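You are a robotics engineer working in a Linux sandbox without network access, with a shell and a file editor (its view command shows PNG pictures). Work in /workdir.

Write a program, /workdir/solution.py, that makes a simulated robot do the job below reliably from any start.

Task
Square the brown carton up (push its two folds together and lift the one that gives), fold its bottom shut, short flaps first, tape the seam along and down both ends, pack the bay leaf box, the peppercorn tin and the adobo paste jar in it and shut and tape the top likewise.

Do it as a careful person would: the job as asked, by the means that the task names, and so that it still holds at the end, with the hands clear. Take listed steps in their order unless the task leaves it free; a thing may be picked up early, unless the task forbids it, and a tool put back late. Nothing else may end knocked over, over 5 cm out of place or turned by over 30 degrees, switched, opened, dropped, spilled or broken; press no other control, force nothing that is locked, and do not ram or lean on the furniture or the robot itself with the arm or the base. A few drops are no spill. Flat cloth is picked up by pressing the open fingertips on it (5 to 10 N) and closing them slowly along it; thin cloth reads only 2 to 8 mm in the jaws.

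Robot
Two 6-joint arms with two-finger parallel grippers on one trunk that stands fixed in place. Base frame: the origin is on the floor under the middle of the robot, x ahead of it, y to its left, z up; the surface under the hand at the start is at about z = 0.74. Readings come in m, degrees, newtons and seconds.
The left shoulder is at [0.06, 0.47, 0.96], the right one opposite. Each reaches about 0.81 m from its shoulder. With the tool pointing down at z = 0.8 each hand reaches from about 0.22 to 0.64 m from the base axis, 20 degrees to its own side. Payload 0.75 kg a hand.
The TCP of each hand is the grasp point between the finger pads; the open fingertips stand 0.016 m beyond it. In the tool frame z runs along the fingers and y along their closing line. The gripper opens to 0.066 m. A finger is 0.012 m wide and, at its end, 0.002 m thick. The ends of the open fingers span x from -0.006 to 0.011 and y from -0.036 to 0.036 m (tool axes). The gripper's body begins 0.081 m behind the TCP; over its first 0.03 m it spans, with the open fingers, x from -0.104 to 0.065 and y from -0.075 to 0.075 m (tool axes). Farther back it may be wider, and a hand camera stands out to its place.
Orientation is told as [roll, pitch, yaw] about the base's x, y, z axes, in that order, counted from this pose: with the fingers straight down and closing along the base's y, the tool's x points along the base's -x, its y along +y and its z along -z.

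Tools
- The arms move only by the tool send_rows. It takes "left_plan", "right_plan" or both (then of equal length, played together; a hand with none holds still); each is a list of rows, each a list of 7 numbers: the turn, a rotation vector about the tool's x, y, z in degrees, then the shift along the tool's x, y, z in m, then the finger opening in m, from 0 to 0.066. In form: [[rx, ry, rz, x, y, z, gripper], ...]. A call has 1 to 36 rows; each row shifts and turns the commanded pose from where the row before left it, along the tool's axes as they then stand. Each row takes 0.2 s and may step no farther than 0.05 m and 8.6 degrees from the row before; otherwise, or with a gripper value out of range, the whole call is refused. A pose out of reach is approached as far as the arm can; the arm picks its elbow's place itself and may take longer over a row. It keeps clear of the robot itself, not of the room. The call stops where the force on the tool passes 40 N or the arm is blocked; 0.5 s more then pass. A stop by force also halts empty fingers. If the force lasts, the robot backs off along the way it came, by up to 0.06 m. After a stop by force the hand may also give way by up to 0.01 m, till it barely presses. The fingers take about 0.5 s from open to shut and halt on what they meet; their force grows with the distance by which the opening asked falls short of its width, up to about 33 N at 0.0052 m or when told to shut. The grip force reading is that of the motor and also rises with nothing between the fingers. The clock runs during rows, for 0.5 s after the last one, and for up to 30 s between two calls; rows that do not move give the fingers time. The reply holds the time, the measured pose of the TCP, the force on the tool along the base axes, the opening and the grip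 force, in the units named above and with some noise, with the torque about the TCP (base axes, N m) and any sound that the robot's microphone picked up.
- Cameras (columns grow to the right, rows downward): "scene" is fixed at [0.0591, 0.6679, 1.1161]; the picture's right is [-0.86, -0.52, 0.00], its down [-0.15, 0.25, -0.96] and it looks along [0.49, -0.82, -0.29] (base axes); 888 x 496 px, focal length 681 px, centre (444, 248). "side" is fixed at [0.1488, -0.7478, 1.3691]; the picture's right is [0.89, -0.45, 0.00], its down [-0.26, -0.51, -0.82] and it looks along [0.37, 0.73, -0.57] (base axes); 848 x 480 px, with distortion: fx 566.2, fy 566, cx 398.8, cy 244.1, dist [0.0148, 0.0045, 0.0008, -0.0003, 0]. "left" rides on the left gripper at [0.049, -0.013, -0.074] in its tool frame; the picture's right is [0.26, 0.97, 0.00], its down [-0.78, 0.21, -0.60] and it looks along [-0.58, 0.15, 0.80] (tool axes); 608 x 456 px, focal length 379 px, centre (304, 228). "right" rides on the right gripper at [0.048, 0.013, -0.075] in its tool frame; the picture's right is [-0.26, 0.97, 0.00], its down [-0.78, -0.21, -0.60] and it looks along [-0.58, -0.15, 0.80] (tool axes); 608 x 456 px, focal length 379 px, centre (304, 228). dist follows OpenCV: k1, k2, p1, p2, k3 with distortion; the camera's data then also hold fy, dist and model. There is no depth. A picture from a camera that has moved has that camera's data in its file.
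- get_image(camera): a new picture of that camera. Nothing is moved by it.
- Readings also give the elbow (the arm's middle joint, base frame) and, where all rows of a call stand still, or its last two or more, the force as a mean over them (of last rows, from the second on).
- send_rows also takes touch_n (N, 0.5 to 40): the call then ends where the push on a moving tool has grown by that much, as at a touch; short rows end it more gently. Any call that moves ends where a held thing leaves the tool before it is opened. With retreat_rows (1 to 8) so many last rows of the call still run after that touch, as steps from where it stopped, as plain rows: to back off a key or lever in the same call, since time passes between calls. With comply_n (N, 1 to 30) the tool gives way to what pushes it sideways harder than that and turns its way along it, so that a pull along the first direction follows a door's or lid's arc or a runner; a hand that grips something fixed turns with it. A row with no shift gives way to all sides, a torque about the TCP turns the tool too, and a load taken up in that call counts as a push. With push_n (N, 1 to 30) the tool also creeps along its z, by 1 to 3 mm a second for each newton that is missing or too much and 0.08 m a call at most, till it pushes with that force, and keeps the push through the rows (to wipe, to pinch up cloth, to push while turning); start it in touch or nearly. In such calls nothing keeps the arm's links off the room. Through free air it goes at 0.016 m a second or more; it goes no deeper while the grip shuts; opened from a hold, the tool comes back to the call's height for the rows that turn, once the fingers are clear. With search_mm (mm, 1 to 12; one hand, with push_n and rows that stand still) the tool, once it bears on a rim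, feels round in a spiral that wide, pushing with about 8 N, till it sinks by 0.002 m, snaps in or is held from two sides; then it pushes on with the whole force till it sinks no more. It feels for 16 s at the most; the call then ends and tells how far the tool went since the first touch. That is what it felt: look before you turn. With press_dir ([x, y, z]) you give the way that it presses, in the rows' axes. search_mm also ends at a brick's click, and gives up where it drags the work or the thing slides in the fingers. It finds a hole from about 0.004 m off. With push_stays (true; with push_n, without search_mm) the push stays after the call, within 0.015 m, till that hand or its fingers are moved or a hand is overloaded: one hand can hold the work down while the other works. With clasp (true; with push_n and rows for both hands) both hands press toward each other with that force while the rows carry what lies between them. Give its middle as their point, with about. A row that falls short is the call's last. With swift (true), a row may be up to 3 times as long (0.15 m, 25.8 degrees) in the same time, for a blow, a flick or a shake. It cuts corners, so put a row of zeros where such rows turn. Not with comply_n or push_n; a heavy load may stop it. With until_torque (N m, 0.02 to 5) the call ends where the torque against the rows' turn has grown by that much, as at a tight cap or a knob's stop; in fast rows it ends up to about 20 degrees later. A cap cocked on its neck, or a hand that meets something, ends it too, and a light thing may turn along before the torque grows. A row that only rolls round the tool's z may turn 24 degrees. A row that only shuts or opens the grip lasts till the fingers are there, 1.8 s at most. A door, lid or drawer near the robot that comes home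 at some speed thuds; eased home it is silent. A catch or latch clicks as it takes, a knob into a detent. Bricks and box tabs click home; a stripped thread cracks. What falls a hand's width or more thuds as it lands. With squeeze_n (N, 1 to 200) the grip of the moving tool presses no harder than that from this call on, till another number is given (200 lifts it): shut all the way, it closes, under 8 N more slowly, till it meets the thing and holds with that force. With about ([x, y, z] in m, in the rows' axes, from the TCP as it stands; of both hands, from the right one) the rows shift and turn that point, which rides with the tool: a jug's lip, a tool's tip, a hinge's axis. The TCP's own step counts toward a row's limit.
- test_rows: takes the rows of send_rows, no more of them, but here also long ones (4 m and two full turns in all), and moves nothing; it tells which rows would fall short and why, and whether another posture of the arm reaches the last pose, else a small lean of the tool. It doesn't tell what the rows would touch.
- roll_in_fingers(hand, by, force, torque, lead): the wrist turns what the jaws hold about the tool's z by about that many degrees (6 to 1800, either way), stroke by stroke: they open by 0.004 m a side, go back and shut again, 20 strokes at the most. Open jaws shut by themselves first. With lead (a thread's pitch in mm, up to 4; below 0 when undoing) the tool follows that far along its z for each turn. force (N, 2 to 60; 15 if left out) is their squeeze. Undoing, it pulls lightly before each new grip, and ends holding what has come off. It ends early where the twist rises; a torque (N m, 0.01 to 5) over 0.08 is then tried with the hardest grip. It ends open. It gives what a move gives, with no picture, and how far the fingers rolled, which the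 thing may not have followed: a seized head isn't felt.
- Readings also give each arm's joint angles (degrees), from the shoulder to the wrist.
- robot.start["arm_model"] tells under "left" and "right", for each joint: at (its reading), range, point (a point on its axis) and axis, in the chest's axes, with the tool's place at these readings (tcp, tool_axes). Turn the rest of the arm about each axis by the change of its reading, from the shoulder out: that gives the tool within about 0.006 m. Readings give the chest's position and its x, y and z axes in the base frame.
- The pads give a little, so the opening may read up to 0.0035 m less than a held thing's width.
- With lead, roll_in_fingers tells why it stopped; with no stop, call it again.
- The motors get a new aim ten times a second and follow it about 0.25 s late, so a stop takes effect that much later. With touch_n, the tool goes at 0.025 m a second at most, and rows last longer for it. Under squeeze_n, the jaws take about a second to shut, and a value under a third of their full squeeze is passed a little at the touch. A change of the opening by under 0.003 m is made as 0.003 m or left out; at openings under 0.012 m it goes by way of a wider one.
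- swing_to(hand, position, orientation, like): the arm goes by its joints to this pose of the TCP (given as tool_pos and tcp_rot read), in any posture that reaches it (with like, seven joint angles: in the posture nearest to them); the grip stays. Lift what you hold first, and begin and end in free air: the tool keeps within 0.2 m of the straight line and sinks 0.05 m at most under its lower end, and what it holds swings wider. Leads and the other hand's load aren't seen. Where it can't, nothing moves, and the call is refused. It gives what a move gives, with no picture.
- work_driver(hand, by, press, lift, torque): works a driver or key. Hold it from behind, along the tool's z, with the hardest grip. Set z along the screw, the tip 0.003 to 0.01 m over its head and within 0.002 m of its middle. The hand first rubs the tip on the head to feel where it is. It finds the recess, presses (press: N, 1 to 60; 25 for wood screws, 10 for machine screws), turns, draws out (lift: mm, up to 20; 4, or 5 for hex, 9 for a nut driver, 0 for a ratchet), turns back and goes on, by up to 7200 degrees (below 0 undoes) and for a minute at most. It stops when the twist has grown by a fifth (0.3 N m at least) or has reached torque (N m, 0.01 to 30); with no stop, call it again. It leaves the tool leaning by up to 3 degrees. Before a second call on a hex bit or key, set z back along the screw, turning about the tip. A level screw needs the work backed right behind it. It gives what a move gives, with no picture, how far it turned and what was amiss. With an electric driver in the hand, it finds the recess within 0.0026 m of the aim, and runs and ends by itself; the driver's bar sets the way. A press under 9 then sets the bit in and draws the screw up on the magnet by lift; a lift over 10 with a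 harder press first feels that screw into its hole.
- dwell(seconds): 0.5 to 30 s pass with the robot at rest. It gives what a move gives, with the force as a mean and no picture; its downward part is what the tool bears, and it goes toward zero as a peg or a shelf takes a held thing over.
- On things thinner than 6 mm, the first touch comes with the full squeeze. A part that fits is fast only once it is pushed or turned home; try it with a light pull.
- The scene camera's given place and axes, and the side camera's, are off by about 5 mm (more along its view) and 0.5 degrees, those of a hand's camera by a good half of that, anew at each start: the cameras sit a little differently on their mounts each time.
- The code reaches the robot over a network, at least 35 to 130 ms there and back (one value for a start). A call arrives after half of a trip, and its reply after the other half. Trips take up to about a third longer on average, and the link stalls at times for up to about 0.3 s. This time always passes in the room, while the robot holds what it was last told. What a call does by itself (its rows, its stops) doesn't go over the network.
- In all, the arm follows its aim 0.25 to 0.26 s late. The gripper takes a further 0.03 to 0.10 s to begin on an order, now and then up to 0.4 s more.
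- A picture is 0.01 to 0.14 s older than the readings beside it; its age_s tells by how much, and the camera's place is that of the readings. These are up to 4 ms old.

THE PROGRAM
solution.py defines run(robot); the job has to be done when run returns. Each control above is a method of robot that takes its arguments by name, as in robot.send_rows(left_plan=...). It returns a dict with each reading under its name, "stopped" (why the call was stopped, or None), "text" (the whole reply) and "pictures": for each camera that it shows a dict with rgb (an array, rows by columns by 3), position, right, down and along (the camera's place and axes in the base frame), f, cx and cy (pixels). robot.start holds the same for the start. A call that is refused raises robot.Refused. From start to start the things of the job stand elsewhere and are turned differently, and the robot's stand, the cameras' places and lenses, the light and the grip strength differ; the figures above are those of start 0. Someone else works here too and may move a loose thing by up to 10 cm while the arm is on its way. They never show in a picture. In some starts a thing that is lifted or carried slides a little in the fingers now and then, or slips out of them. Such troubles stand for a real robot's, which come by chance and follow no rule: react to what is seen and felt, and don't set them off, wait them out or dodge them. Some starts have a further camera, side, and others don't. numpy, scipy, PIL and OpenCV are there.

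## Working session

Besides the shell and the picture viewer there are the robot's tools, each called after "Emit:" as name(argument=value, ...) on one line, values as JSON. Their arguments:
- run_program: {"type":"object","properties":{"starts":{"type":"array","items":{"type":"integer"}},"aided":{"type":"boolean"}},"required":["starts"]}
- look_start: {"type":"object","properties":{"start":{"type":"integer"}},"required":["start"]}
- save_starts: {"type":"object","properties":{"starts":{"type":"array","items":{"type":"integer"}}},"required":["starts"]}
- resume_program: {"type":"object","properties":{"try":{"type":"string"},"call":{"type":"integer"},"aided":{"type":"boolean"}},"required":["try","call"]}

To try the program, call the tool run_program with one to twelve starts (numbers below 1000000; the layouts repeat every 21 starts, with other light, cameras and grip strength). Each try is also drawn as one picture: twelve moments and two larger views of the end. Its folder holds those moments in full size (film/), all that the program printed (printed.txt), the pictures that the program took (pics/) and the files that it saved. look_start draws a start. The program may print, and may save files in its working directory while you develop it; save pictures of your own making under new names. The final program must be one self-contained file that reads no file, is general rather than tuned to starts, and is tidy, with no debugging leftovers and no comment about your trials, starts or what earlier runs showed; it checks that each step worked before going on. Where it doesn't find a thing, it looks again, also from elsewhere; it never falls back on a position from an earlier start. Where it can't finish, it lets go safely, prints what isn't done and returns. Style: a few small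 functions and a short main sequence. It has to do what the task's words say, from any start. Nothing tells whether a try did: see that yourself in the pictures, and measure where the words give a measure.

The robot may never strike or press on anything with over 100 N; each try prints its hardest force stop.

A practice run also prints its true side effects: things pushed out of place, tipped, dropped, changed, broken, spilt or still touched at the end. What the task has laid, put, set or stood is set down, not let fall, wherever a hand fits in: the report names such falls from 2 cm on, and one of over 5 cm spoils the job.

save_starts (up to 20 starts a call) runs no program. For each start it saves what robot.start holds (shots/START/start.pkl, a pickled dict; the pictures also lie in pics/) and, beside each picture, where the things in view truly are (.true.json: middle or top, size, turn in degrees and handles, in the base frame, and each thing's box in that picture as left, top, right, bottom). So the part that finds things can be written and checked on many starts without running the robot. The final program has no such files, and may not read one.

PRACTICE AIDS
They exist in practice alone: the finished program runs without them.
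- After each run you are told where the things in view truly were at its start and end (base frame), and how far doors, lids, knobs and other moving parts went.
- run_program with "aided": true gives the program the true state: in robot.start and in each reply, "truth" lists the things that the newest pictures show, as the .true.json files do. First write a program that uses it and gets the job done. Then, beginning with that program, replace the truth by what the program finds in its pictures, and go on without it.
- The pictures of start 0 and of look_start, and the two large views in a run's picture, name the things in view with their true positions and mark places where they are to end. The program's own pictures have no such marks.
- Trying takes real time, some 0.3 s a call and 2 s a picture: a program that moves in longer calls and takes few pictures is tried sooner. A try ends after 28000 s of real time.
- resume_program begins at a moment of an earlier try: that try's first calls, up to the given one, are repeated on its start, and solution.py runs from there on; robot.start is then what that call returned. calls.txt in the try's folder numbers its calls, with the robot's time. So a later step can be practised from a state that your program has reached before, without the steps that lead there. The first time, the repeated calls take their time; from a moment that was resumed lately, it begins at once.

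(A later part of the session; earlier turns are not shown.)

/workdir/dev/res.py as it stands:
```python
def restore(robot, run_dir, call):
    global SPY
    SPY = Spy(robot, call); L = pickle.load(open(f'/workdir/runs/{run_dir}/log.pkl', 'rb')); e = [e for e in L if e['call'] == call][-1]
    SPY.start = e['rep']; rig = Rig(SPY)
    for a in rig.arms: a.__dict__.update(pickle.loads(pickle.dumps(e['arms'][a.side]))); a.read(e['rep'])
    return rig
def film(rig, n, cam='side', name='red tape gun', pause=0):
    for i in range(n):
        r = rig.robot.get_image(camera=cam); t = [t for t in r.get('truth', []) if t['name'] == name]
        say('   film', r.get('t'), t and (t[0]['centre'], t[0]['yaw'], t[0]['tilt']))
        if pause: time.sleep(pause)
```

```bash
cd /workdir && ls && wc -l src/* && cat mk.sh mkt.sh
```

```text
calib1.pkl
dev
dry
last
lg
lq
mk.sh
mkt.sh
old
pics
runs
shots
solution.py
src
start0
tm
tools
view
   200 src/a_geo.py
   254 src/b_arm.py
   279 src/c_see.py
    42 src/d_survey.py
   188 src/d_things.py
   210 src/e_carton.py
   139 src/f_flaps.py
   170 src/g_tape.py
   172 src/h_plan.py
   177 src/i_pack.py
   292 src/k_job.py
    33 src/z_main.py
  2156 total
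#!/bin/sh
# dev build; STOP=name from the environment
cd /workdir; { cat src/[a-z]_*.py dev/h2.py; echo "STOP = '$STOP'"; } > solution.py; python3 -c "import ast;ast.parse(open('solution.py').read())"
#!/bin/sh
cd /workdir; { cat src/[a-z]_*.py dev/h2.py dev/res.py dev/$1; echo "STOP = '$STOP'"; } > solution.py; python3 -c "import ast;ast.parse(open('solution.py').read())"
```

```bash
cd /workdir && cat src/a_geo.py src/b_arm.py
```

```text
import itertools
import math
from collections import namedtuple

import cv2
import numpy as np
from scipy.ndimage import map_coordinates
from scipy.optimize import least_squares
from scipy.spatial.transform import Rotation

X, Y, Z = np.eye(3)
NONE = np.zeros(3)
TABLE = 0.74
OPEN = 0.066


class Trouble(Exception):
    """A step cannot be finished."""


# ---------------------------------------------------------------- geometry

def V(*values):
    return np.array(values, float)


def unit(v):
    return np.asarray(v, float) / np.linalg.norm(v)


def spin(vector):
    """Rotation matrix of a rotation vector in radians."""
    return Rotation.from_rotvec(vector).as_matrix()


def turn(axis, degrees):
    return spin(unit(axis) * math.radians(degrees))


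def rotvec(R):
    return Rotation.from_matrix(R).as_rotvec()


def angle_between(A, B):
    return math.degrees(math.acos(min(1, max(-1, (np.sum(A * B) - 1) / 2))))


def frame(z, x):
    """Axes whose z is given and whose x is as near to the given one as can be."""
    z = unit(z)
    x = unit(x - z * (x @ z))
    return np.column_stack([x, np.cross(z, x), z])


def rx(a):
    c, s = math.cos(a), math.sin(a)
    return np.array([[1, 0, 0], [0, c, -s], [0, s, c]])


def ry(a):
    c, s = math.cos(a), math.sin(a)
    return np.array([[c, 0, s], [0, 1, 0], [-s, 0, c]])


def rz(a):
    c, s = math.cos(a), math.sin(a)
    return np.array([[c, -s, 0], [s, c, 0], [0, 0, 1]])


def sind(degrees):
    return math.sin(math.radians(degrees))


def cosd(degrees):
    return math.cos(math.radians(degrees))


def heading(azimuth):
    return V(cosd(azimuth), sind(azimuth), 0)


def bearing(vector):
    return math.degrees(math.atan2(vector[1], vector[0]))


def block(x, y, z):
    return np.array(list(itertools.product(x, y, z)))


def drum(x, y, radius, z):
    return np.array([V(x, y, height) + radius * heading(azimuth) for azimuth in range(0, 360, 15) for height in z])


class Site:
    """A level frame. On the carton, u runs along its length to the right and v away from the robot."""

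    def __init__(self, place, yaw):
        self.place, self.yaw, self.axes = np.array(place, float), float(yaw), rz(math.radians(yaw))
        self.u, self.v = self.axes.T[:2]

    def at(self, u, v, z=0):
        return self.place + self.axes @ V(u, v, z)

    def moved(self, u=0, v=0, z=0, yaw=0):
        return Site(self.at(u, v, z), self.yaw + yaw)

    def points(self, local):
        return self.place + local @ self.axes.T

    def near(self, other, distance, degrees):
        return np.linalg.norm(self.place - other.place) < distance and abs(self.yaw - other.yaw) < degrees

    def facing(self, yaw):
        """This site, or else the same turned end for end, whichever is nearer to a yaw."""
        return Site(self.place, yaw + (self.yaw - yaw + 90) % 180 - 90)

    def toward(self, other, share):
        return Site(self.place + (other.place - self.place) * share, self.yaw + (other.yaw - self.yaw) * share)


# ---------------------------------------------------------------- kinematics

DOWN = np.diag([-1.0, 1.0, -1.0])
SHOULDER = {'left': V(0.06, 0.47, 0.96), 'right': V(0.06, -0.47, 0.96)}
JOINT_SIGNS = {'left': V(-1, 1, 1, -1, 1, -1), 'right': V(1, 1, 1, 1, 1, 1)}
JOINT_MIN = np.radians([-172, -102, 4, -170, -102, -170])
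JOINT_MAX = np.radians([172, 68, 175, 170, 123, 170])
STIFFNESS = V(80, 160, 280, 85, 250, 13)
UPPER_ARM, FOREARM, HAND = V(0.06, 0, 0.3), 0.3, 0.1997
FLANGE = np.array([[0, 0, 1.0], [0, 1, 0], [-1, 0, 0]])


def chain(side, q):
    """The tool's place and axes, and a point on each joint's axis with its direction."""
    R1 = rz(q[0])
    R3 = R1 @ ry(q[1] + q[2] - math.pi / 2)
    R4 = R3 @ rx(q[3])
    R6 = R4 @ ry(q[4]) @ rx(q[5])
    shoulder = SHOULDER[side]
    elbow = shoulder + R1 @ ry(q[1]) @ UPPER_ARM
    wrist = elbow + R3[:, 0] * FOREARM
    points = np.array([shoulder, shoulder, elbow, wrist, wrist, wrist])
    axes = np.array([Z, R1[:, 1], R1[:, 1], R3[:, 0], R4[:, 1], R6[:, 0]])
    return wrist + R6[:, 0] * HAND, R6 @ FLANGE, points, axes


def pointing(azimuth, tilt):
    """Tool axes: tilted from straight down toward an azimuth."""
    return rz(math.radians(azimuth)) @ ry(math.radians(-tilt)) @ DOWN


def forward(side, q):
    return chain(side, q)[:2]


def jacobian(side, q):
    p, _, points, axes = chain(side, q)
    return np.vstack([np.cross(axes, p - points).T, axes.T])


def posture(side, p, R, near=None):
    """Joint angles for a pose, with the wrist bent the way nearest to near; None out of reach."""
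    d = p - R[:, 2] * HAND - SHOULDER[side]
    span, upper = np.linalg.norm(d), np.linalg.norm(UPPER_ARM)
    if not 0.1 < span < upper + FOREARM - 0.004:
        return None
    crank = math.atan2(UPPER_ARM[0], UPPER_ARM[2])
    rise = math.acos((upper ** 2 + span ** 2 - FOREARM ** 2) / (2 * upper * span))
    bend = math.acos((span ** 2 - upper ** 2 - FOREARM ** 2) / (2 * upper * FOREARM))
    arm = [math.atan2(d[1], d[0]), math.atan2(math.hypot(d[0], d[1]), d[2]) - rise - crank, bend + crank]
    M = (rz(arm[0]) @ ry(arm[1] + arm[2] - math.pi / 2)).T @ R @ FLANGE.T
    ways = [V(*arm, math.atan2(s * M[1, 0], -s * M[2, 0]), s * math.acos(min(1, max(-1, M[0, 0]))),
              math.atan2(s * M[0, 1], s * M[0, 2])) for s in (1, -1)]
    return ways[0] if near is None else min(ways, key=lambda way: np.abs(way - near).sum())


def inverse(side, p, R, near=None):
    """Likewise, but None also beyond the joints' limits."""
    q = posture(side, p, R, near)
    return q if q is not None and np.all(q > JOINT_MIN) and np.all(q < JOINT_MAX) else None


def refine(side, q, p, R):
    """Joint angles close to q that agree with a finely measured pose."""
    p0, R0 = forward(side, q)
    J = jacobian(side, q) * V(1, 1, 1, 0.1, 0.1, 0.1)[:, None]
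    return q + np.linalg.solve(J.T @ J + 1e-4 * np.eye(6), J.T @ np.r_[p - p0, 0.1 * rotvec(R @ R0.T)])


def lag(side, q, way):
    """How far the soft joints stay behind their aim: sag under the links' weight, and friction."""
    _, R, points, axes = chain(side, q)
    load = np.zeros(6)
    for joint, centre, mass in ((1, points[1:3].mean(0), 0.8), (2, points[2:4].mean(0), 0.75),
                                (5, points[3] + 0.09 * R[:, 2], 0.7)):
        load[:joint + 1] += (axes * np.cross(centre - points, -9.81 * mass * Z)).sum(1)[:joint + 1]
    friction = V(0.1, 0.25 + 0.085 * abs(load[1]), 0.45, 0.33, 0.3, 0.25)
    return np.radians(V(0, 0.13, 0.1, 0.4, 0.35, 0) * load - way * friction)


# ---------------------------------------------------------------- arms

TIP = V(0.002, 0, 0.016)
EASY_WRIST = V(0, 0, 1.5, 0, 1.5, 0)


def with_tip(point, axes, grip=0, push=NONE, tip=TIP):
    """The pose (place, axes, opening, push) that has a point of the fingers at a point of the room."""
    return point - axes @ tip, axes, grip, push


def raised(pose, height):
    return pose[0] + Z * height, pose[1], pose[2], NONE


def in_reach(side, pose):
    """A pose, drawn toward the shoulder as far as the arm needs."""
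    p, R = pose[:2]
    for _ in range(40):
        if np.linalg.norm(p - R[:, 2] * HAND - SHOULDER[side]) > 0.57:
            p = p + 0.005 * unit((SHOULDER[side] - p) * V(1, 1, 0))
    return (p, *pose[1:])


def above(poses, height):
    """The poses of both hands, raised and within reach."""
    return [in_reach(side, raised(pose, height)) for side, pose in zip(SHOULDER, poses)]


def way_out(arm):
    """Poses that take a hand's push off, back it away a little and lift it, if it is low or holds the gun."""
    p, R = arm.at
    lift = np.clip(1.05 - p[2], 0.06 * (arm.load[0] > 0), 0.17)
    back = (p - R[:, 2] * V(0.015, 0.015, 0), R, arm.grip, NONE)
    poses = [back, in_reach(arm.side, raised(back, lift))] if lift else []
    return (p, *back[1:]), *[pose for pose in poses if inverse(arm.side, *pose[:2]) is not None]


class Arm:
    """One arm. Poses are true ones: the errors of the readings are allowed for."""

    def __init__(self, side, reply):
        self.side = side
        self.errors = np.zeros(12)      # joint offsets, then shift and turn of the camera on its mount
        self.grey = np.zeros(2)         # the tint that the table has in its camera
        self.way = np.zeros(6)          # the direction in which each joint last moved
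        self.trim = np.zeros(6)         # how much each joint was measured to lag beyond the model
        self.grip, self.push = OPEN, np.zeros(3)
        self.load = (0.0, np.zeros(3))  # mass in the hand, and its centre in the tool's frame
        self.lever = np.zeros(3)        # where the push acts, in the tool's frame
        self.read(reply)
        self.aim = (forward(side, self.reading)[0] + V(0.001, 0, 0.0055), DOWN)
        self.target = self.reading.copy()

    def read(self, reply):
        get = lambda name: np.array(reply[f'{self.side}_{name}'], float)
        q = np.radians(np.delete(get('joint angles'), 2)) * JOINT_SIGNS[self.side]
        R = Rotation.from_euler('xyz', get('tcp_rot'), degrees=True).as_matrix() @ DOWN
        self.reading = refine(self.side, q, get('tool_pos'), R)
        self.force, self.opening = get('wrist_force'), float(get('opening'))

    @property
    def at(self):
        return forward(self.side, self.reading + self.errors[:6])

    @property
    def goal(self):
        return forward(self.side, self.target + self.errors[:6])

    @property
    def pose(self):
        return (*self.goal, self.grip, self.push)

    def point(self, local):
        """Where a point of the tool is."""
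        p, R = self.at
        return p + R @ local

    def solve(self, p, R, near):
        q = inverse(self.side, p, R, near)
        if q is None:
            raise Trouble(f'the {self.side} hand cannot reach {np.round(p, 3)}')
        return q

    def steps(self, path):
        """A path in joint readings, with the opening and push at each."""
        q, steps = self.target + self.errors[:6], []
        for p, R, grip, push in path:
            q = self.solve(p, R, q)
            steps.append((q - self.errors[:6], grip, push))
        return steps

    def strain(self):
        """How far the soft joints give under the hand's push and load."""
        weight, R = 9.81 * self.load[0] * Z, self.goal[1]
        wrench = np.r_[self.push + weight, np.cross(R @ self.load[1], weight) + np.cross(R @ self.lever, self.push)]
        return jacobian(self.side, self.target).T @ wrench / STIFFNESS

    def command(self):
        return forward(self.side, self.target - lag(self.side, self.target, self.way) - self.trim + self.strain())

    def row(self, q, grip, push):
        """The row that takes the commanded pose to where it must be for the hand to push so at q."""
        self.way = np.clip(self.way + (q - self.target) / math.radians(0.4), -1, 1)
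        self.target, self.grip, self.push = q, grip, push
        (p, R), (p0, R0) = self.command(), self.aim
        twist, shift = np.degrees(rotvec(R0.T @ R)), R0.T @ (p - p0)
        twist *= min(1, 8.5 / (np.linalg.norm(twist) + 1e-9))
        shift *= min(1, 0.049 / (np.linalg.norm(shift) + 1e-9))
        self.aim = (p0 + R0 @ shift, R0 @ spin(np.radians(twist)))
        return [float(value) for value in (*twist, *shift, grip)]

    def compliance(self):
        """How far the hand gives to a force, as a matrix."""
        J = jacobian(self.side, self.target)[:3]
        return J / STIFFNESS @ J.T

    def miss(self):
        return self.goal[0] - self.at[0]

    def halted(self):
        """After a stop the commanded pose is the measured one."""
        self.target, self.push = self.reading.copy(), np.zeros(3)
        self.trim[:] = 0
        self.aim = self.command()

    def line(self, *keys, step=0.03, after=None):
        """Poses along straight lines through keys (place, axes, opening, push); None keeps a value."""
        poses = list(after or [])
        for key in keys:
            p0, R0, _, f0 = last = poses[-1] if poses else self.pose
            p1, R1, grip, f1 = (old if new is None else new for new, old in zip((*key, None, None, None), last))
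            twist = rotvec(R0.T @ R1)
            n = math.ceil(max(np.linalg.norm(p1 - p0) / step, angle_between(R0, R1) / 6.5,
                              np.linalg.norm(f1 - f0) / 4, 1) - 1e-6)
            poses += [(p0 + (p1 - p0) * t, R0 @ spin(twist * t), grip, f0 + (f1 - f0) * t)
                      for t in np.arange(1, n + 1) / n]
        return poses

    def swing(self, p, R, grip, near):
        """Poses along an even move of the joints; where the wrist passes through straight, it moves alone."""
        first, last = self.target + self.errors[:6], self.solve(p, R, near)
        keys = [first, last]
        if first[4] * last[4] < 0:
            straight = first + (last - first) * first[4] / (first[4] - last[4])
            keys[1:1] = [straight + np.eye(6)[4] * np.clip(q[4], -0.23, 0.15) for q in (first, last)]
        poses = []
        for q0, q1 in zip(keys, keys[1:]):
            fine = [forward(self.side, q0 + (q1 - q0) * t) for t in np.linspace(0, 1, 21)]
            pace = max(max(np.linalg.norm(a[0] - b[0]) / 0.035, angle_between(a[1], b[1]) / 7)
                       for a, b in zip(fine, fine[1:]))
            n = max(1, math.ceil(pace * 20), math.ceil(np.abs(q1 - q0).max() / 0.2))
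            poses += [(*forward(self.side, q0 + (q1 - q0) * i / n), grip, NONE) for i in range(1, n + 1)]
        return poses


class Rig:
    """Both arms and their cameras."""

    def __init__(self, robot):
        self.robot = robot
        self.arms = self.left, self.right = Arm('left', robot.start), Arm('right', robot.start)
        self.heard = ''
        self.doubted = None             # where a thing was last missed from close by

    def move(self, left=None, right=None, shortfall=0.012, **options):
        """Plays lists of poses; a hand that is stopped, or falls short by more than is allowed, is trouble."""
        paths = {arm: arm.steps(path) for arm, path in zip(self.arms, (left, right)) if path}
        count = max(map(len, paths.values()))
        for first in range(0, count, 36):
            rows = range(first, min(count, first + 36))
            plans = {arm.side + '_plan': [arm.row(*path[min(i, len(path) - 1)]) for i in rows]
                     for arm, path in paths.items()}
            reply = self.robot.send_rows(**plans, **options)
            self.left.read(reply)
            self.right.read(reply)
            self.heard = reply.get('heard', '')
            halted = [arm for arm in paths if reply['stopped']
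                      or f'{arm.side} hand out of reach' in reply['text'] and np.linalg.norm(arm.miss()) > shortfall]
            for arm in halted:
                arm.halted()
            if halted:
                raise Trouble(reply['stopped'] or f'the {halted[0].side} hand fell short')
            if 'thud' in self.heard and self.right.load[0] > 0.4:
                raise Trouble('the tape gun was heard to fall')

    def go(self, left, right, step=0.03):
        """Moves each hand that is given a pose there along a straight line."""
        self.move(*[pose and arm.line(pose, step=step) for arm, pose in zip(self.arms, (left, right))])

    def travel(self, left, right, near=(EASY_WRIST, EASY_WRIST)):
        """Swings each hand that is given a pose there through free air, and sees that it arrives."""
        paths = [pose and arm.swing(*pose[:3], like) for arm, pose, like in zip(self.arms, (left, right), near)]
        self.move(*paths, shortfall=np.inf)
        for arm, path in zip(self.arms, paths):
            if path and (np.abs(arm.reading - arm.target).max() > 0.2 or np.linalg.norm(arm.miss()) > 0.02):
                say('    REPOSTURE', arm.side, np.degrees(arm.reading - arm.target).round())
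                self.anchor(arm)

    def anchor(self, arm):
        """Gives an arm its commanded pose and posture outright, where rows only add to the last."""
        p, R = arm.command()
        try:
            reply = self.robot.swing_to(
                hand=arm.side, position=p.tolist(),
                orientation=Rotation.from_matrix(R @ DOWN).as_euler('xyz', degrees=True).tolist(),
                like=np.insert(np.degrees(arm.target * JOINT_SIGNS[arm.side]), 2, 0).tolist())
        except self.robot.Refused as refusal:
            arm.halted()
            raise Trouble(f'the {arm.side} arm cannot swing: {refusal}') from None
        arm.aim = p, R
        arm.read(reply)

    def follow(self, hands, angles, strength=1.15):
        """Bends a flap by the poses hands(angle, strength), and adapts the strength to how the flap keeps up."""
        for angle in angles:
            pushes = [strong[3] - weak[3] for weak, strong in zip(hands(angle, 0), hands(angle, 1))]
            for _ in range(3):
                self.go(*hands(angle, strength), 0.007)
                behind = sum(push @ arm.miss() for arm, push in zip(self.arms, pushes))
                give = sum(push @ arm.compliance() @ push for arm, push in zip(self.arms, pushes))
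                show(f'follow {angle} k{strength:.2f} lag{1000 * behind / np.linalg.norm(pushes, axis=1).max():.0f}')
                strength = np.clip(strength + np.clip(0.6 * behind / give, -0.25, 0.2), 0.5, 1.9)
                if behind < 0.007 * np.linalg.norm(pushes, axis=1).max():
                    break
        return strength

    def one(self, arm, path, **options):
        self.move(**{arm.side: path}, **options)

    def wait(self, seconds):
        reply = self.robot.dwell(seconds=seconds)
        for arm in self.arms:
            arm.read(reply)

    def settle(self, *arms, within=0.0015):
        """Corrects hands in free air till they are where they were sent."""
        for _ in range(3):
            again = {}
            for arm in arms:
                if np.linalg.norm(arm.miss()) > within:
                    miss = arm.reading - arm.target
                    wrong = np.abs(miss) > np.radians([0.08, 0.08, 0.08, 0.3, 0.15, 0.6])
                    arm.trim += miss * wrong
                    arm.way[wrong] = -np.sign(miss[wrong])
                    again[arm.side] = [arm.pose]
            if not again:
                break
            self.move(**again)

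    def look(self, arm):
        return View(arm, self.robot.get_image(camera=arm.side)['pictures'][arm.side])
```

```bash
cd /workdir && cat src/c_see.py src/d_survey.py
```

```text
# ---------------------------------------------------------------- pictures

def mount(side):
    """Place and axes (right, down, along) of a hand camera in the tool's frame."""
    s = 1 if side == 'left' else -1
    return V(0.0484, -0.0126 * s, -0.0741), frame(V(-0.5775, 0.153 * s, 0.802), V(0.2565 * s, 0.9665, 0))


def camera_pose(side, q, errors):
    p, R = forward(side, q + errors[:6])
    place, axes = mount(side)
    return p + R @ (place + errors[6:9]), R @ spin(errors[9:]) @ axes


def looking(side, eye, spot, roll):
    """A pose that puts the camera at eye, or as near as the arm reaches, with spot in the free part of the picture."""
    place, axes = mount(side)
    for share, rolled in itertools.product(np.arange(0, 0.6, 0.06), (0, 40, -40, 80, -80)):
        point = eye + (SHOULDER[side] - eye) * V(share, share, 0)
        along = unit(spot - point)
        R = frame(along, np.cross(heading(roll + rolled), along)) @ rx(math.radians(-8)) @ axes.T
        p = point - R @ place
        if np.linalg.norm(p - R[:, 2] * HAND - SHOULDER[side]) < 0.572 and inverse(side, p, R) is not None:
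            break
    return p, R, OPEN


def finger_points(opening):
    """Points on the hull of each finger, in the tool's frame."""
    finger = np.vstack([block((-0.002 - 0.02 * t, 0.007 + 0.026 * t), opening / 2 + V(0.003 * t, 0.002 + 0.022 * t), [z])
                        for t, z in ((0, 0.016), (0.25, 0.003), (0.5, -0.01), (1, -0.036), (1, -0.06))])
    return finger, finger * V(1, -1, 1)


def disc(radius):
    return cv2.getStructuringElement(cv2.MORPH_ELLIPSE, (2 * radius + 1,) * 2)


def sample(image, pixels, outside=0):
    return map_coordinates(image, [pixels[..., 1], pixels[..., 0]], order=1, cval=outside)


class View:
    """A picture from a hand camera."""

    def __init__(self, arm, picture):
        self.arm = arm
        self.focal, self.centre = picture['f'], V(picture['cx'], picture['cy']) - 0.5
        place, axes = mount(arm.side)
        R = np.column_stack([picture['right'], picture['down'], picture['along']]) @ axes.T
        self.q = refine(arm.side, arm.reading, picture['position'] - R @ place, R)
        self.rgb = cv2.GaussianBlur(picture['rgb'].astype(np.float32), (0, 0), 0.7)
        self.hidden = np.ones(self.rgb.shape[:2], np.float32)
        self.hidden[3:-3, 3:-3] = 0
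        for corners in finger_points(arm.opening):
            hull = cv2.convexHull(self.pixels(corners, (place, axes)).astype(np.int32))
            cv2.fillConvexPoly(self.hidden, hull, 1)
            cv2.polylines(self.hidden, [hull], True, 1, 34)

    @property
    def pose(self):
        return camera_pose(self.arm.side, self.q, self.arm.errors)

    def pixels(self, points, pose=None):
        place, axes = pose or self.pose
        seen = (points - place) @ axes
        return seen[..., :2] / np.maximum(seen[..., 2:], 0.005) * self.focal + self.centre

    def tint(self, blur=1.0):
        """Log ratios of red to green and of green to blue: colour whatever the brightness."""
        return -np.diff(np.log(cv2.GaussianBlur(self.rgb, (0, 0), blur) + 2), axis=2)

    def commonest(self, low, high):
        """The commonest tint within a range."""
        tints = self.tint(1.5)[(self.hidden == 0) & (self.rgb.mean(2) > 45)]
        bins = [np.arange(a, b, 0.01) for a, b in zip(low, high)]
        counts = cv2.GaussianBlur(np.histogram2d(*tints.T, bins)[0], (0, 0), 1.5, borderType=cv2.BORDER_CONSTANT)
        return V(*low) + 0.01 * (V(*np.unravel_index(counts.argmax(), counts.shape)) + 0.5)

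    def likeness(self, tint, spread):
        """From 0 to 1: how near each pixel comes to a tint."""
        return np.exp(-(((self.tint() - tint) / spread) ** 2).sum(2) / 2).astype(np.float32) * (self.rgb.max(2) > 22)

    def marks(self, colour):
        """From -1 to 1: whether each pixel has a colour; 0 where it is hidden or dark."""
        low, high, least, bridge = colour
        tint = self.tint() - self.arm.grey
        hue, strength = np.degrees(np.arctan2(tint[..., 1], tint[..., 0])), np.linalg.norm(tint, axis=2)
        marks = np.where((hue > low) & (hue < high), np.clip(3 * (strength / least - 1), -1, 1), -1)
        marks = cv2.morphologyEx(marks.astype(np.float32), cv2.MORPH_CLOSE, disc(bridge))
        return marks * (1 - self.hidden) * np.clip(self.rgb.max(2) / 20 - 1, 0, 1)

    def cover(self, bodies, pose):
        """The pixels that convex bodies, each given by its corners, would cover."""
        mask = np.zeros(self.hidden.shape, np.uint8)
        for corners in bodies:
            cv2.fillConvexPoly(mask, cv2.convexHull((self.pixels(corners, pose) * 16).astype(np.int32)), 1, shift=4)
        return mask

    def from_above(self, image, height, middle, size, cell):
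        """image laid out on a level plane (rows along x, columns along y), zero where it is hidden."""
        steps = np.arange(-size, size + cell / 2, cell)
        grid = np.stack(np.broadcast_arrays(middle[0] + steps[:, None], middle[1] + steps, height), -1)
        return sample(image * (1 - self.hidden), self.pixels(grid)).astype(np.float32), grid


def best_match(plan, grid, bodies, yaws, rim):
    """Score and site at which the ground plan of convex bodies, with a rim of something else, best matches a plan view."""
    cell = grid[1, 0, 0] - grid[0, 0, 0]
    half = round((np.linalg.norm(np.vstack(bodies)[:, :2], axis=1).max() + rim) / cell)
    best = (-np.inf, None)
    for yaw in yaws:
        shape = np.zeros((2 * half + 1,) * 2, np.float32)
        for body in bodies:
            cells = Site(NONE, yaw).points(body)[:, 1::-1] / cell + half
            cv2.fillConvexPoly(shape, cv2.convexHull((cells * 16).astype(np.int32)), 1, shift=4)
        kernel = 2 * shape - cv2.dilate(shape, disc(round(rim / cell)))
        scores = cv2.filter2D(plan, -1, kernel, borderType=cv2.BORDER_CONSTANT) / np.abs(kernel).sum()
        at = np.unravel_index(scores.argmax(), scores.shape)
        if scores[at] > best[0]:
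            best = (scores[at], Site(V(*grid[at][:2], TABLE), yaw))
    return best


def find_edges(view, image, pixels, normals, reach, least):
    """Along each normal, the pixel where image drops most, and whether the drop is clear."""
    steps = np.arange(-reach, reach + 0.01, 0.25 if reach < 5 else 0.5)
    line = pixels[:, None] + normals[:, None] * steps[:, None]
    drop = sample(image, line - normals[:, None]) - sample(image, line + normals[:, None])
    drop[sample(view.hidden, line, 1) > 0] = 0
    at = drop.argmax(1)
    return line[np.arange(len(line)), at], (drop.max(1) > least) & (at > 0) & (at < len(steps) - 1)


def climb(score, x, steps):
    """Pattern search for the x with the highest score."""
    best = score(x)
    for size in (1, 0.5, 0.25, 0.12):
        for _ in range(15):
            before = x
            for step in np.diag(steps * size)[steps != 0]:
                for trial in (x + step, x - step):
                    if (value := score(trial)) > best:
                        x, best = trial, value
                        break
            if x is before:
                break
    return x


def outline(view, bodies):
    """Points on the outline of convex bodies, as a mix of their corners; and the outward direction at each."""
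    corners, mixes, normals, first = view.pixels(np.vstack(bodies)), [], [], 0
    for body in bodies:
        hull = first + cv2.convexHull(corners[first:first + len(body)].astype(np.float32), returnPoints=False).ravel()
        first += len(body)
        for a, b in zip(hull, np.roll(hull, -1)):
            side = corners[b] - corners[a]
            count = round(np.linalg.norm(side) / 5)
            for share in (np.arange(count) + 0.5) / max(count, 1):
                mixes.append(np.bincount([a, b], [1 - share, share], len(corners)))
                normals.append(unit(side[::-1] * V(1, -1)))
    mixes, normals = np.reshape(mixes, (-1, len(corners))), np.reshape(normals, (-1, 2))
    outer = sample(view.cover(bodies, view.pose), mixes @ corners + 2 * normals) == 0
    keep = outer & (sample(view.hidden, mixes @ corners, 1) == 0)
    return mixes[keep], normals[keep]


def fit_outline(views, colour, bodies, guess, doubt):
    """Numbers (x, y, yaw, ...) for which bodies() has the outline of a colour.

    Also returns the share of the outline that is seen there, and by how many pixels the colour prevails within it.
    """
    marks, poses = [view.marks(colour) for view in views], [view.pose for view in views]
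    x, doubt = V(*guess), V(*doubt)

    def overlap(x):
        parts = bodies(x)
        return sum(cv2.sumElems(cv2.copyTo(image, view.cover(parts, pose)))[0]
                   for view, pose, image in zip(views, poses, marks))

    def misses(x):
        corners = np.vstack(bodies(x))
        return np.concatenate([((mixes @ view.pixels(corners, pose) - found) * normals).sum(1)
                               for view, pose, (mixes, found, normals) in zip(views, poses, edges)])

    x = climb(overlap, x, doubt / 2 * ((np.arange(len(x)) < 3) | (doubt > 10)))
    for reach in (14, 8, 4, 3):
        edges, count = [], 0
        for view, image in zip(views, marks):
            mixes, normals = outline(view, bodies(x))
            found, clear = find_edges(view, image, mixes @ view.pixels(np.vstack(bodies(x))), normals, reach, 0.4)
            edges.append((mixes[clear], found[clear], normals[clear]))
            count += len(mixes)
        scaled = least_squares(lambda y: np.r_[misses(guess + y * doubt), 3 * y], (x - guess) / (doubt + 1e-9),
                               loss='soft_l1' if reach > 5 else 'cauchy', f_scale=1.5, xtol=1e-3, ftol=1e-4).x
        x = guess + scaled * doubt
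    return x, (np.abs(misses(x)) < 2.5).sum() / max(count, 20), overlap(x)


# ---------------------------------------------------------------- the flat carton, and calibration on it

LONG, WIDE, HIGH, FLAP, BOARD = 0.22, 0.15, 0.101, 0.076, 0.0035
CARD_SPREAD = V(0.05, 0.07)


def flat_outline():
    """Points on the flat carton's upper edges, and the outward direction at each.

    The frame stands on the table under the middle of the front wall, x toward the right fold.
    """
    edges = [((-0.11, 0.046), (-0.11, -0.046)), ((0.26, -0.046), (0.26, 0.046))]
    for left, right, end in ((-0.107, 0.037, 0.123), (0.043, 0.257, 0.127)):
        corners = [(right, 0.052), (right, end), (left, end), (left, 0.052)]
        for a, b in zip(corners, corners[1:]):
            edges += [(a, b), ((b[0], -b[1]), (a[0], -a[1]))]
    points, outward = [], []
    for a, b in np.array(edges):
        n = int(np.linalg.norm(b - a) / 0.006)
        for t in (np.arange(n) + 0.5) / n:
            x, y = a + (b - a) * t
            points.append((x, y, min(0.0125, 0.0081 + 0.035 * (x + 0.11))))
            outward.append(unit(np.cross(np.r_[b - a, 0], Z)))
    return np.array(points), np.array(outward)


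def spot_flat(view):
    """The flat carton's rough site in a picture, or None."""
    card = view.likeness(view.commonest((0.17, 0.3), (0.5, 0.62)), CARD_SPREAD)
    plan, grid = view.from_above(2 * card - 1, TABLE + 0.01, V(0.45, -0.15), 0.5, 0.005)
    score, middle = best_match(plan, grid, [block((-0.183, 0.183), (-0.123, 0.123), [0])], range(-180, 0, 3), 0.03)
    return middle.moved(u=-0.075) if score > 0.25 else None


def locate_camera(view):
    """The camera's pose in the flat carton's frame and the covariance of that, or None."""
    rough = spot_flat(view)
    if rough is None:
        return None
    B, (place, axes) = rough.axes, view.pose
    pose = lambda x: (B.T @ (place - rough.place) + x[:3], spin(x[3:]) @ B.T @ axes)
    points, outward = flat_outline()
    slot = (np.abs(points[:, 0] - 0.04) < 0.004) & (np.abs(outward[:, 0]) > 0.5)
    warmth, x = view.rgb[..., 0] - view.rgb[..., 2], np.zeros(6)
    for reach in (28, 15, 8, 4, 2.5, 2.5):
        pixels = view.pixels(points, pose(x))
        along = view.pixels(points + 0.001 * np.cross(Z, outward), pose(x)) - pixels
        normals = along[:, ::-1] * V(-1, 1) / np.linalg.norm(along, axis=1)[:, None]
        found, clear = find_edges(view, warmth, pixels, normals, reach, 8)
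        clear &= ~slot | (reach < 10)
        miss = lambda x: ((view.pixels(points[clear], pose(x)) - found[clear]) * normals[clear]).sum(1)
        fit = least_squares(lambda x: np.r_[miss(x), x[:3] / 0.02, x[3:] / 0.06], x,
                            loss='cauchy', f_scale=max(0.5, reach / 6))
        x = fit.x
    return (*pose(x), np.linalg.inv(fit.jac.T @ fit.jac)) if (np.abs(miss(x)) < 0.8).sum() > 70 else None


ERROR_SIZES = np.r_[np.radians([1.5, 0.5, 0.5, 3, 2, 3]), [0.003] * 3, np.radians([0.3] * 3)]


def adjust(sightings, rough):
    """Errors of both arms and the carton's site that explain all sightings, and each one's misfit."""
    weights = [np.linalg.cholesky(np.linalg.inv(0.5 * spread + np.diag([4e-4] * 3 + [1.2e-3] * 3) ** 2)).T
               for _, (_, _, spread) in sightings]

    def unpack(x):
        errors = {'left': x[:12] * ERROR_SIZES, 'right': x[12:24] * ERROR_SIZES}
        return errors, rough.moved(0.05 * x[24], 0.05 * x[25], 0, 10 * x[26])

    def misfits(x):
        errors, flat = unpack(x)
        for (view, (eye, axes, _)), weight in zip(sightings, weights):
            p, R = camera_pose(view.arm.side, view.q, errors[view.arm.side])
            yield weight @ np.r_[(p - flat.place) @ flat.axes - eye, rotvec(flat.axes.T @ R @ axes.T)]

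    x = least_squares(lambda x: np.concatenate([*misfits(x), x]), np.zeros(27), loss='soft_l1', f_scale=2).x
    return *unpack(x), np.array([np.linalg.norm(m) for m in misfits(x)])


PARKED = {'left': V(0.33, 0.42, 1.08), 'right': V(0.33, -0.56, 1.08)}
CALIBRATION_VIEWS = {
    'right': [((0.40, -0.06, 1.05), 160), ((0.24, -0.19, 1.07), 40), ((0.26, -0.03, 1.05), -70),
              ((0.30, -0.54, 1.03), -40), ((0.34, -0.52, 1.02), -140)],
    'left': [((0.22, 0.06, 1.08), 50), ((0.45, 0.07, 1.02), 60), ((0.27, 0.02, 1.04), -70),
             ((0.36, -0.07, 1.05), 180), ((0.48, 0.22, 1.03), -100)]}


def send(rig, arm, pose):
    rig.travel(*[pose if other is arm else None for other in rig.arms])


def park(rig, arm):
    send(rig, arm, (PARKED[arm.side], DOWN, OPEN))


def view_from(rig, arm, eye, spot, roll=0):
    send(rig, arm, looking(arm.side, V(*eye), spot, roll))
    return rig.look(arm)


def calibrate(rig):
    """Finds the flat carton, and from several views of it the errors of both arms. Returns its site and the views."""
    park(rig, rig.left)
    for y in (-0.24, -0.05, -0.42, -0.24):
        rough = spot_flat(view_from(rig, rig.right, (0.3, y, 1.17), V(0.42, y, TABLE), 90))
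        if not rough:
            continue
        views = []
        for arm in (rig.right, rig.left):
            own = [view_from(rig, arm, eye, rough.at(0.07, 0), roll) for eye, roll in CALIBRATION_VIEWS[arm.side]]
            arm.grey = np.median([view.commonest((-0.12, -0.05), (0.2, 0.3)) for view in own], axis=0)
            views += own
            park(rig, arm)
        sightings = [(view, found) for view in views if (found := locate_camera(view))]
        errors, flat, misfits = adjust(sightings, rough)
        say('    misfits', misfits.round(1), errors)
        if (misfits < 10).sum() >= 7:
            for arm in rig.arms:
                arm.errors = errors[arm.side]
            return flat, views
    raise Trouble('the flat carton was not found')
```

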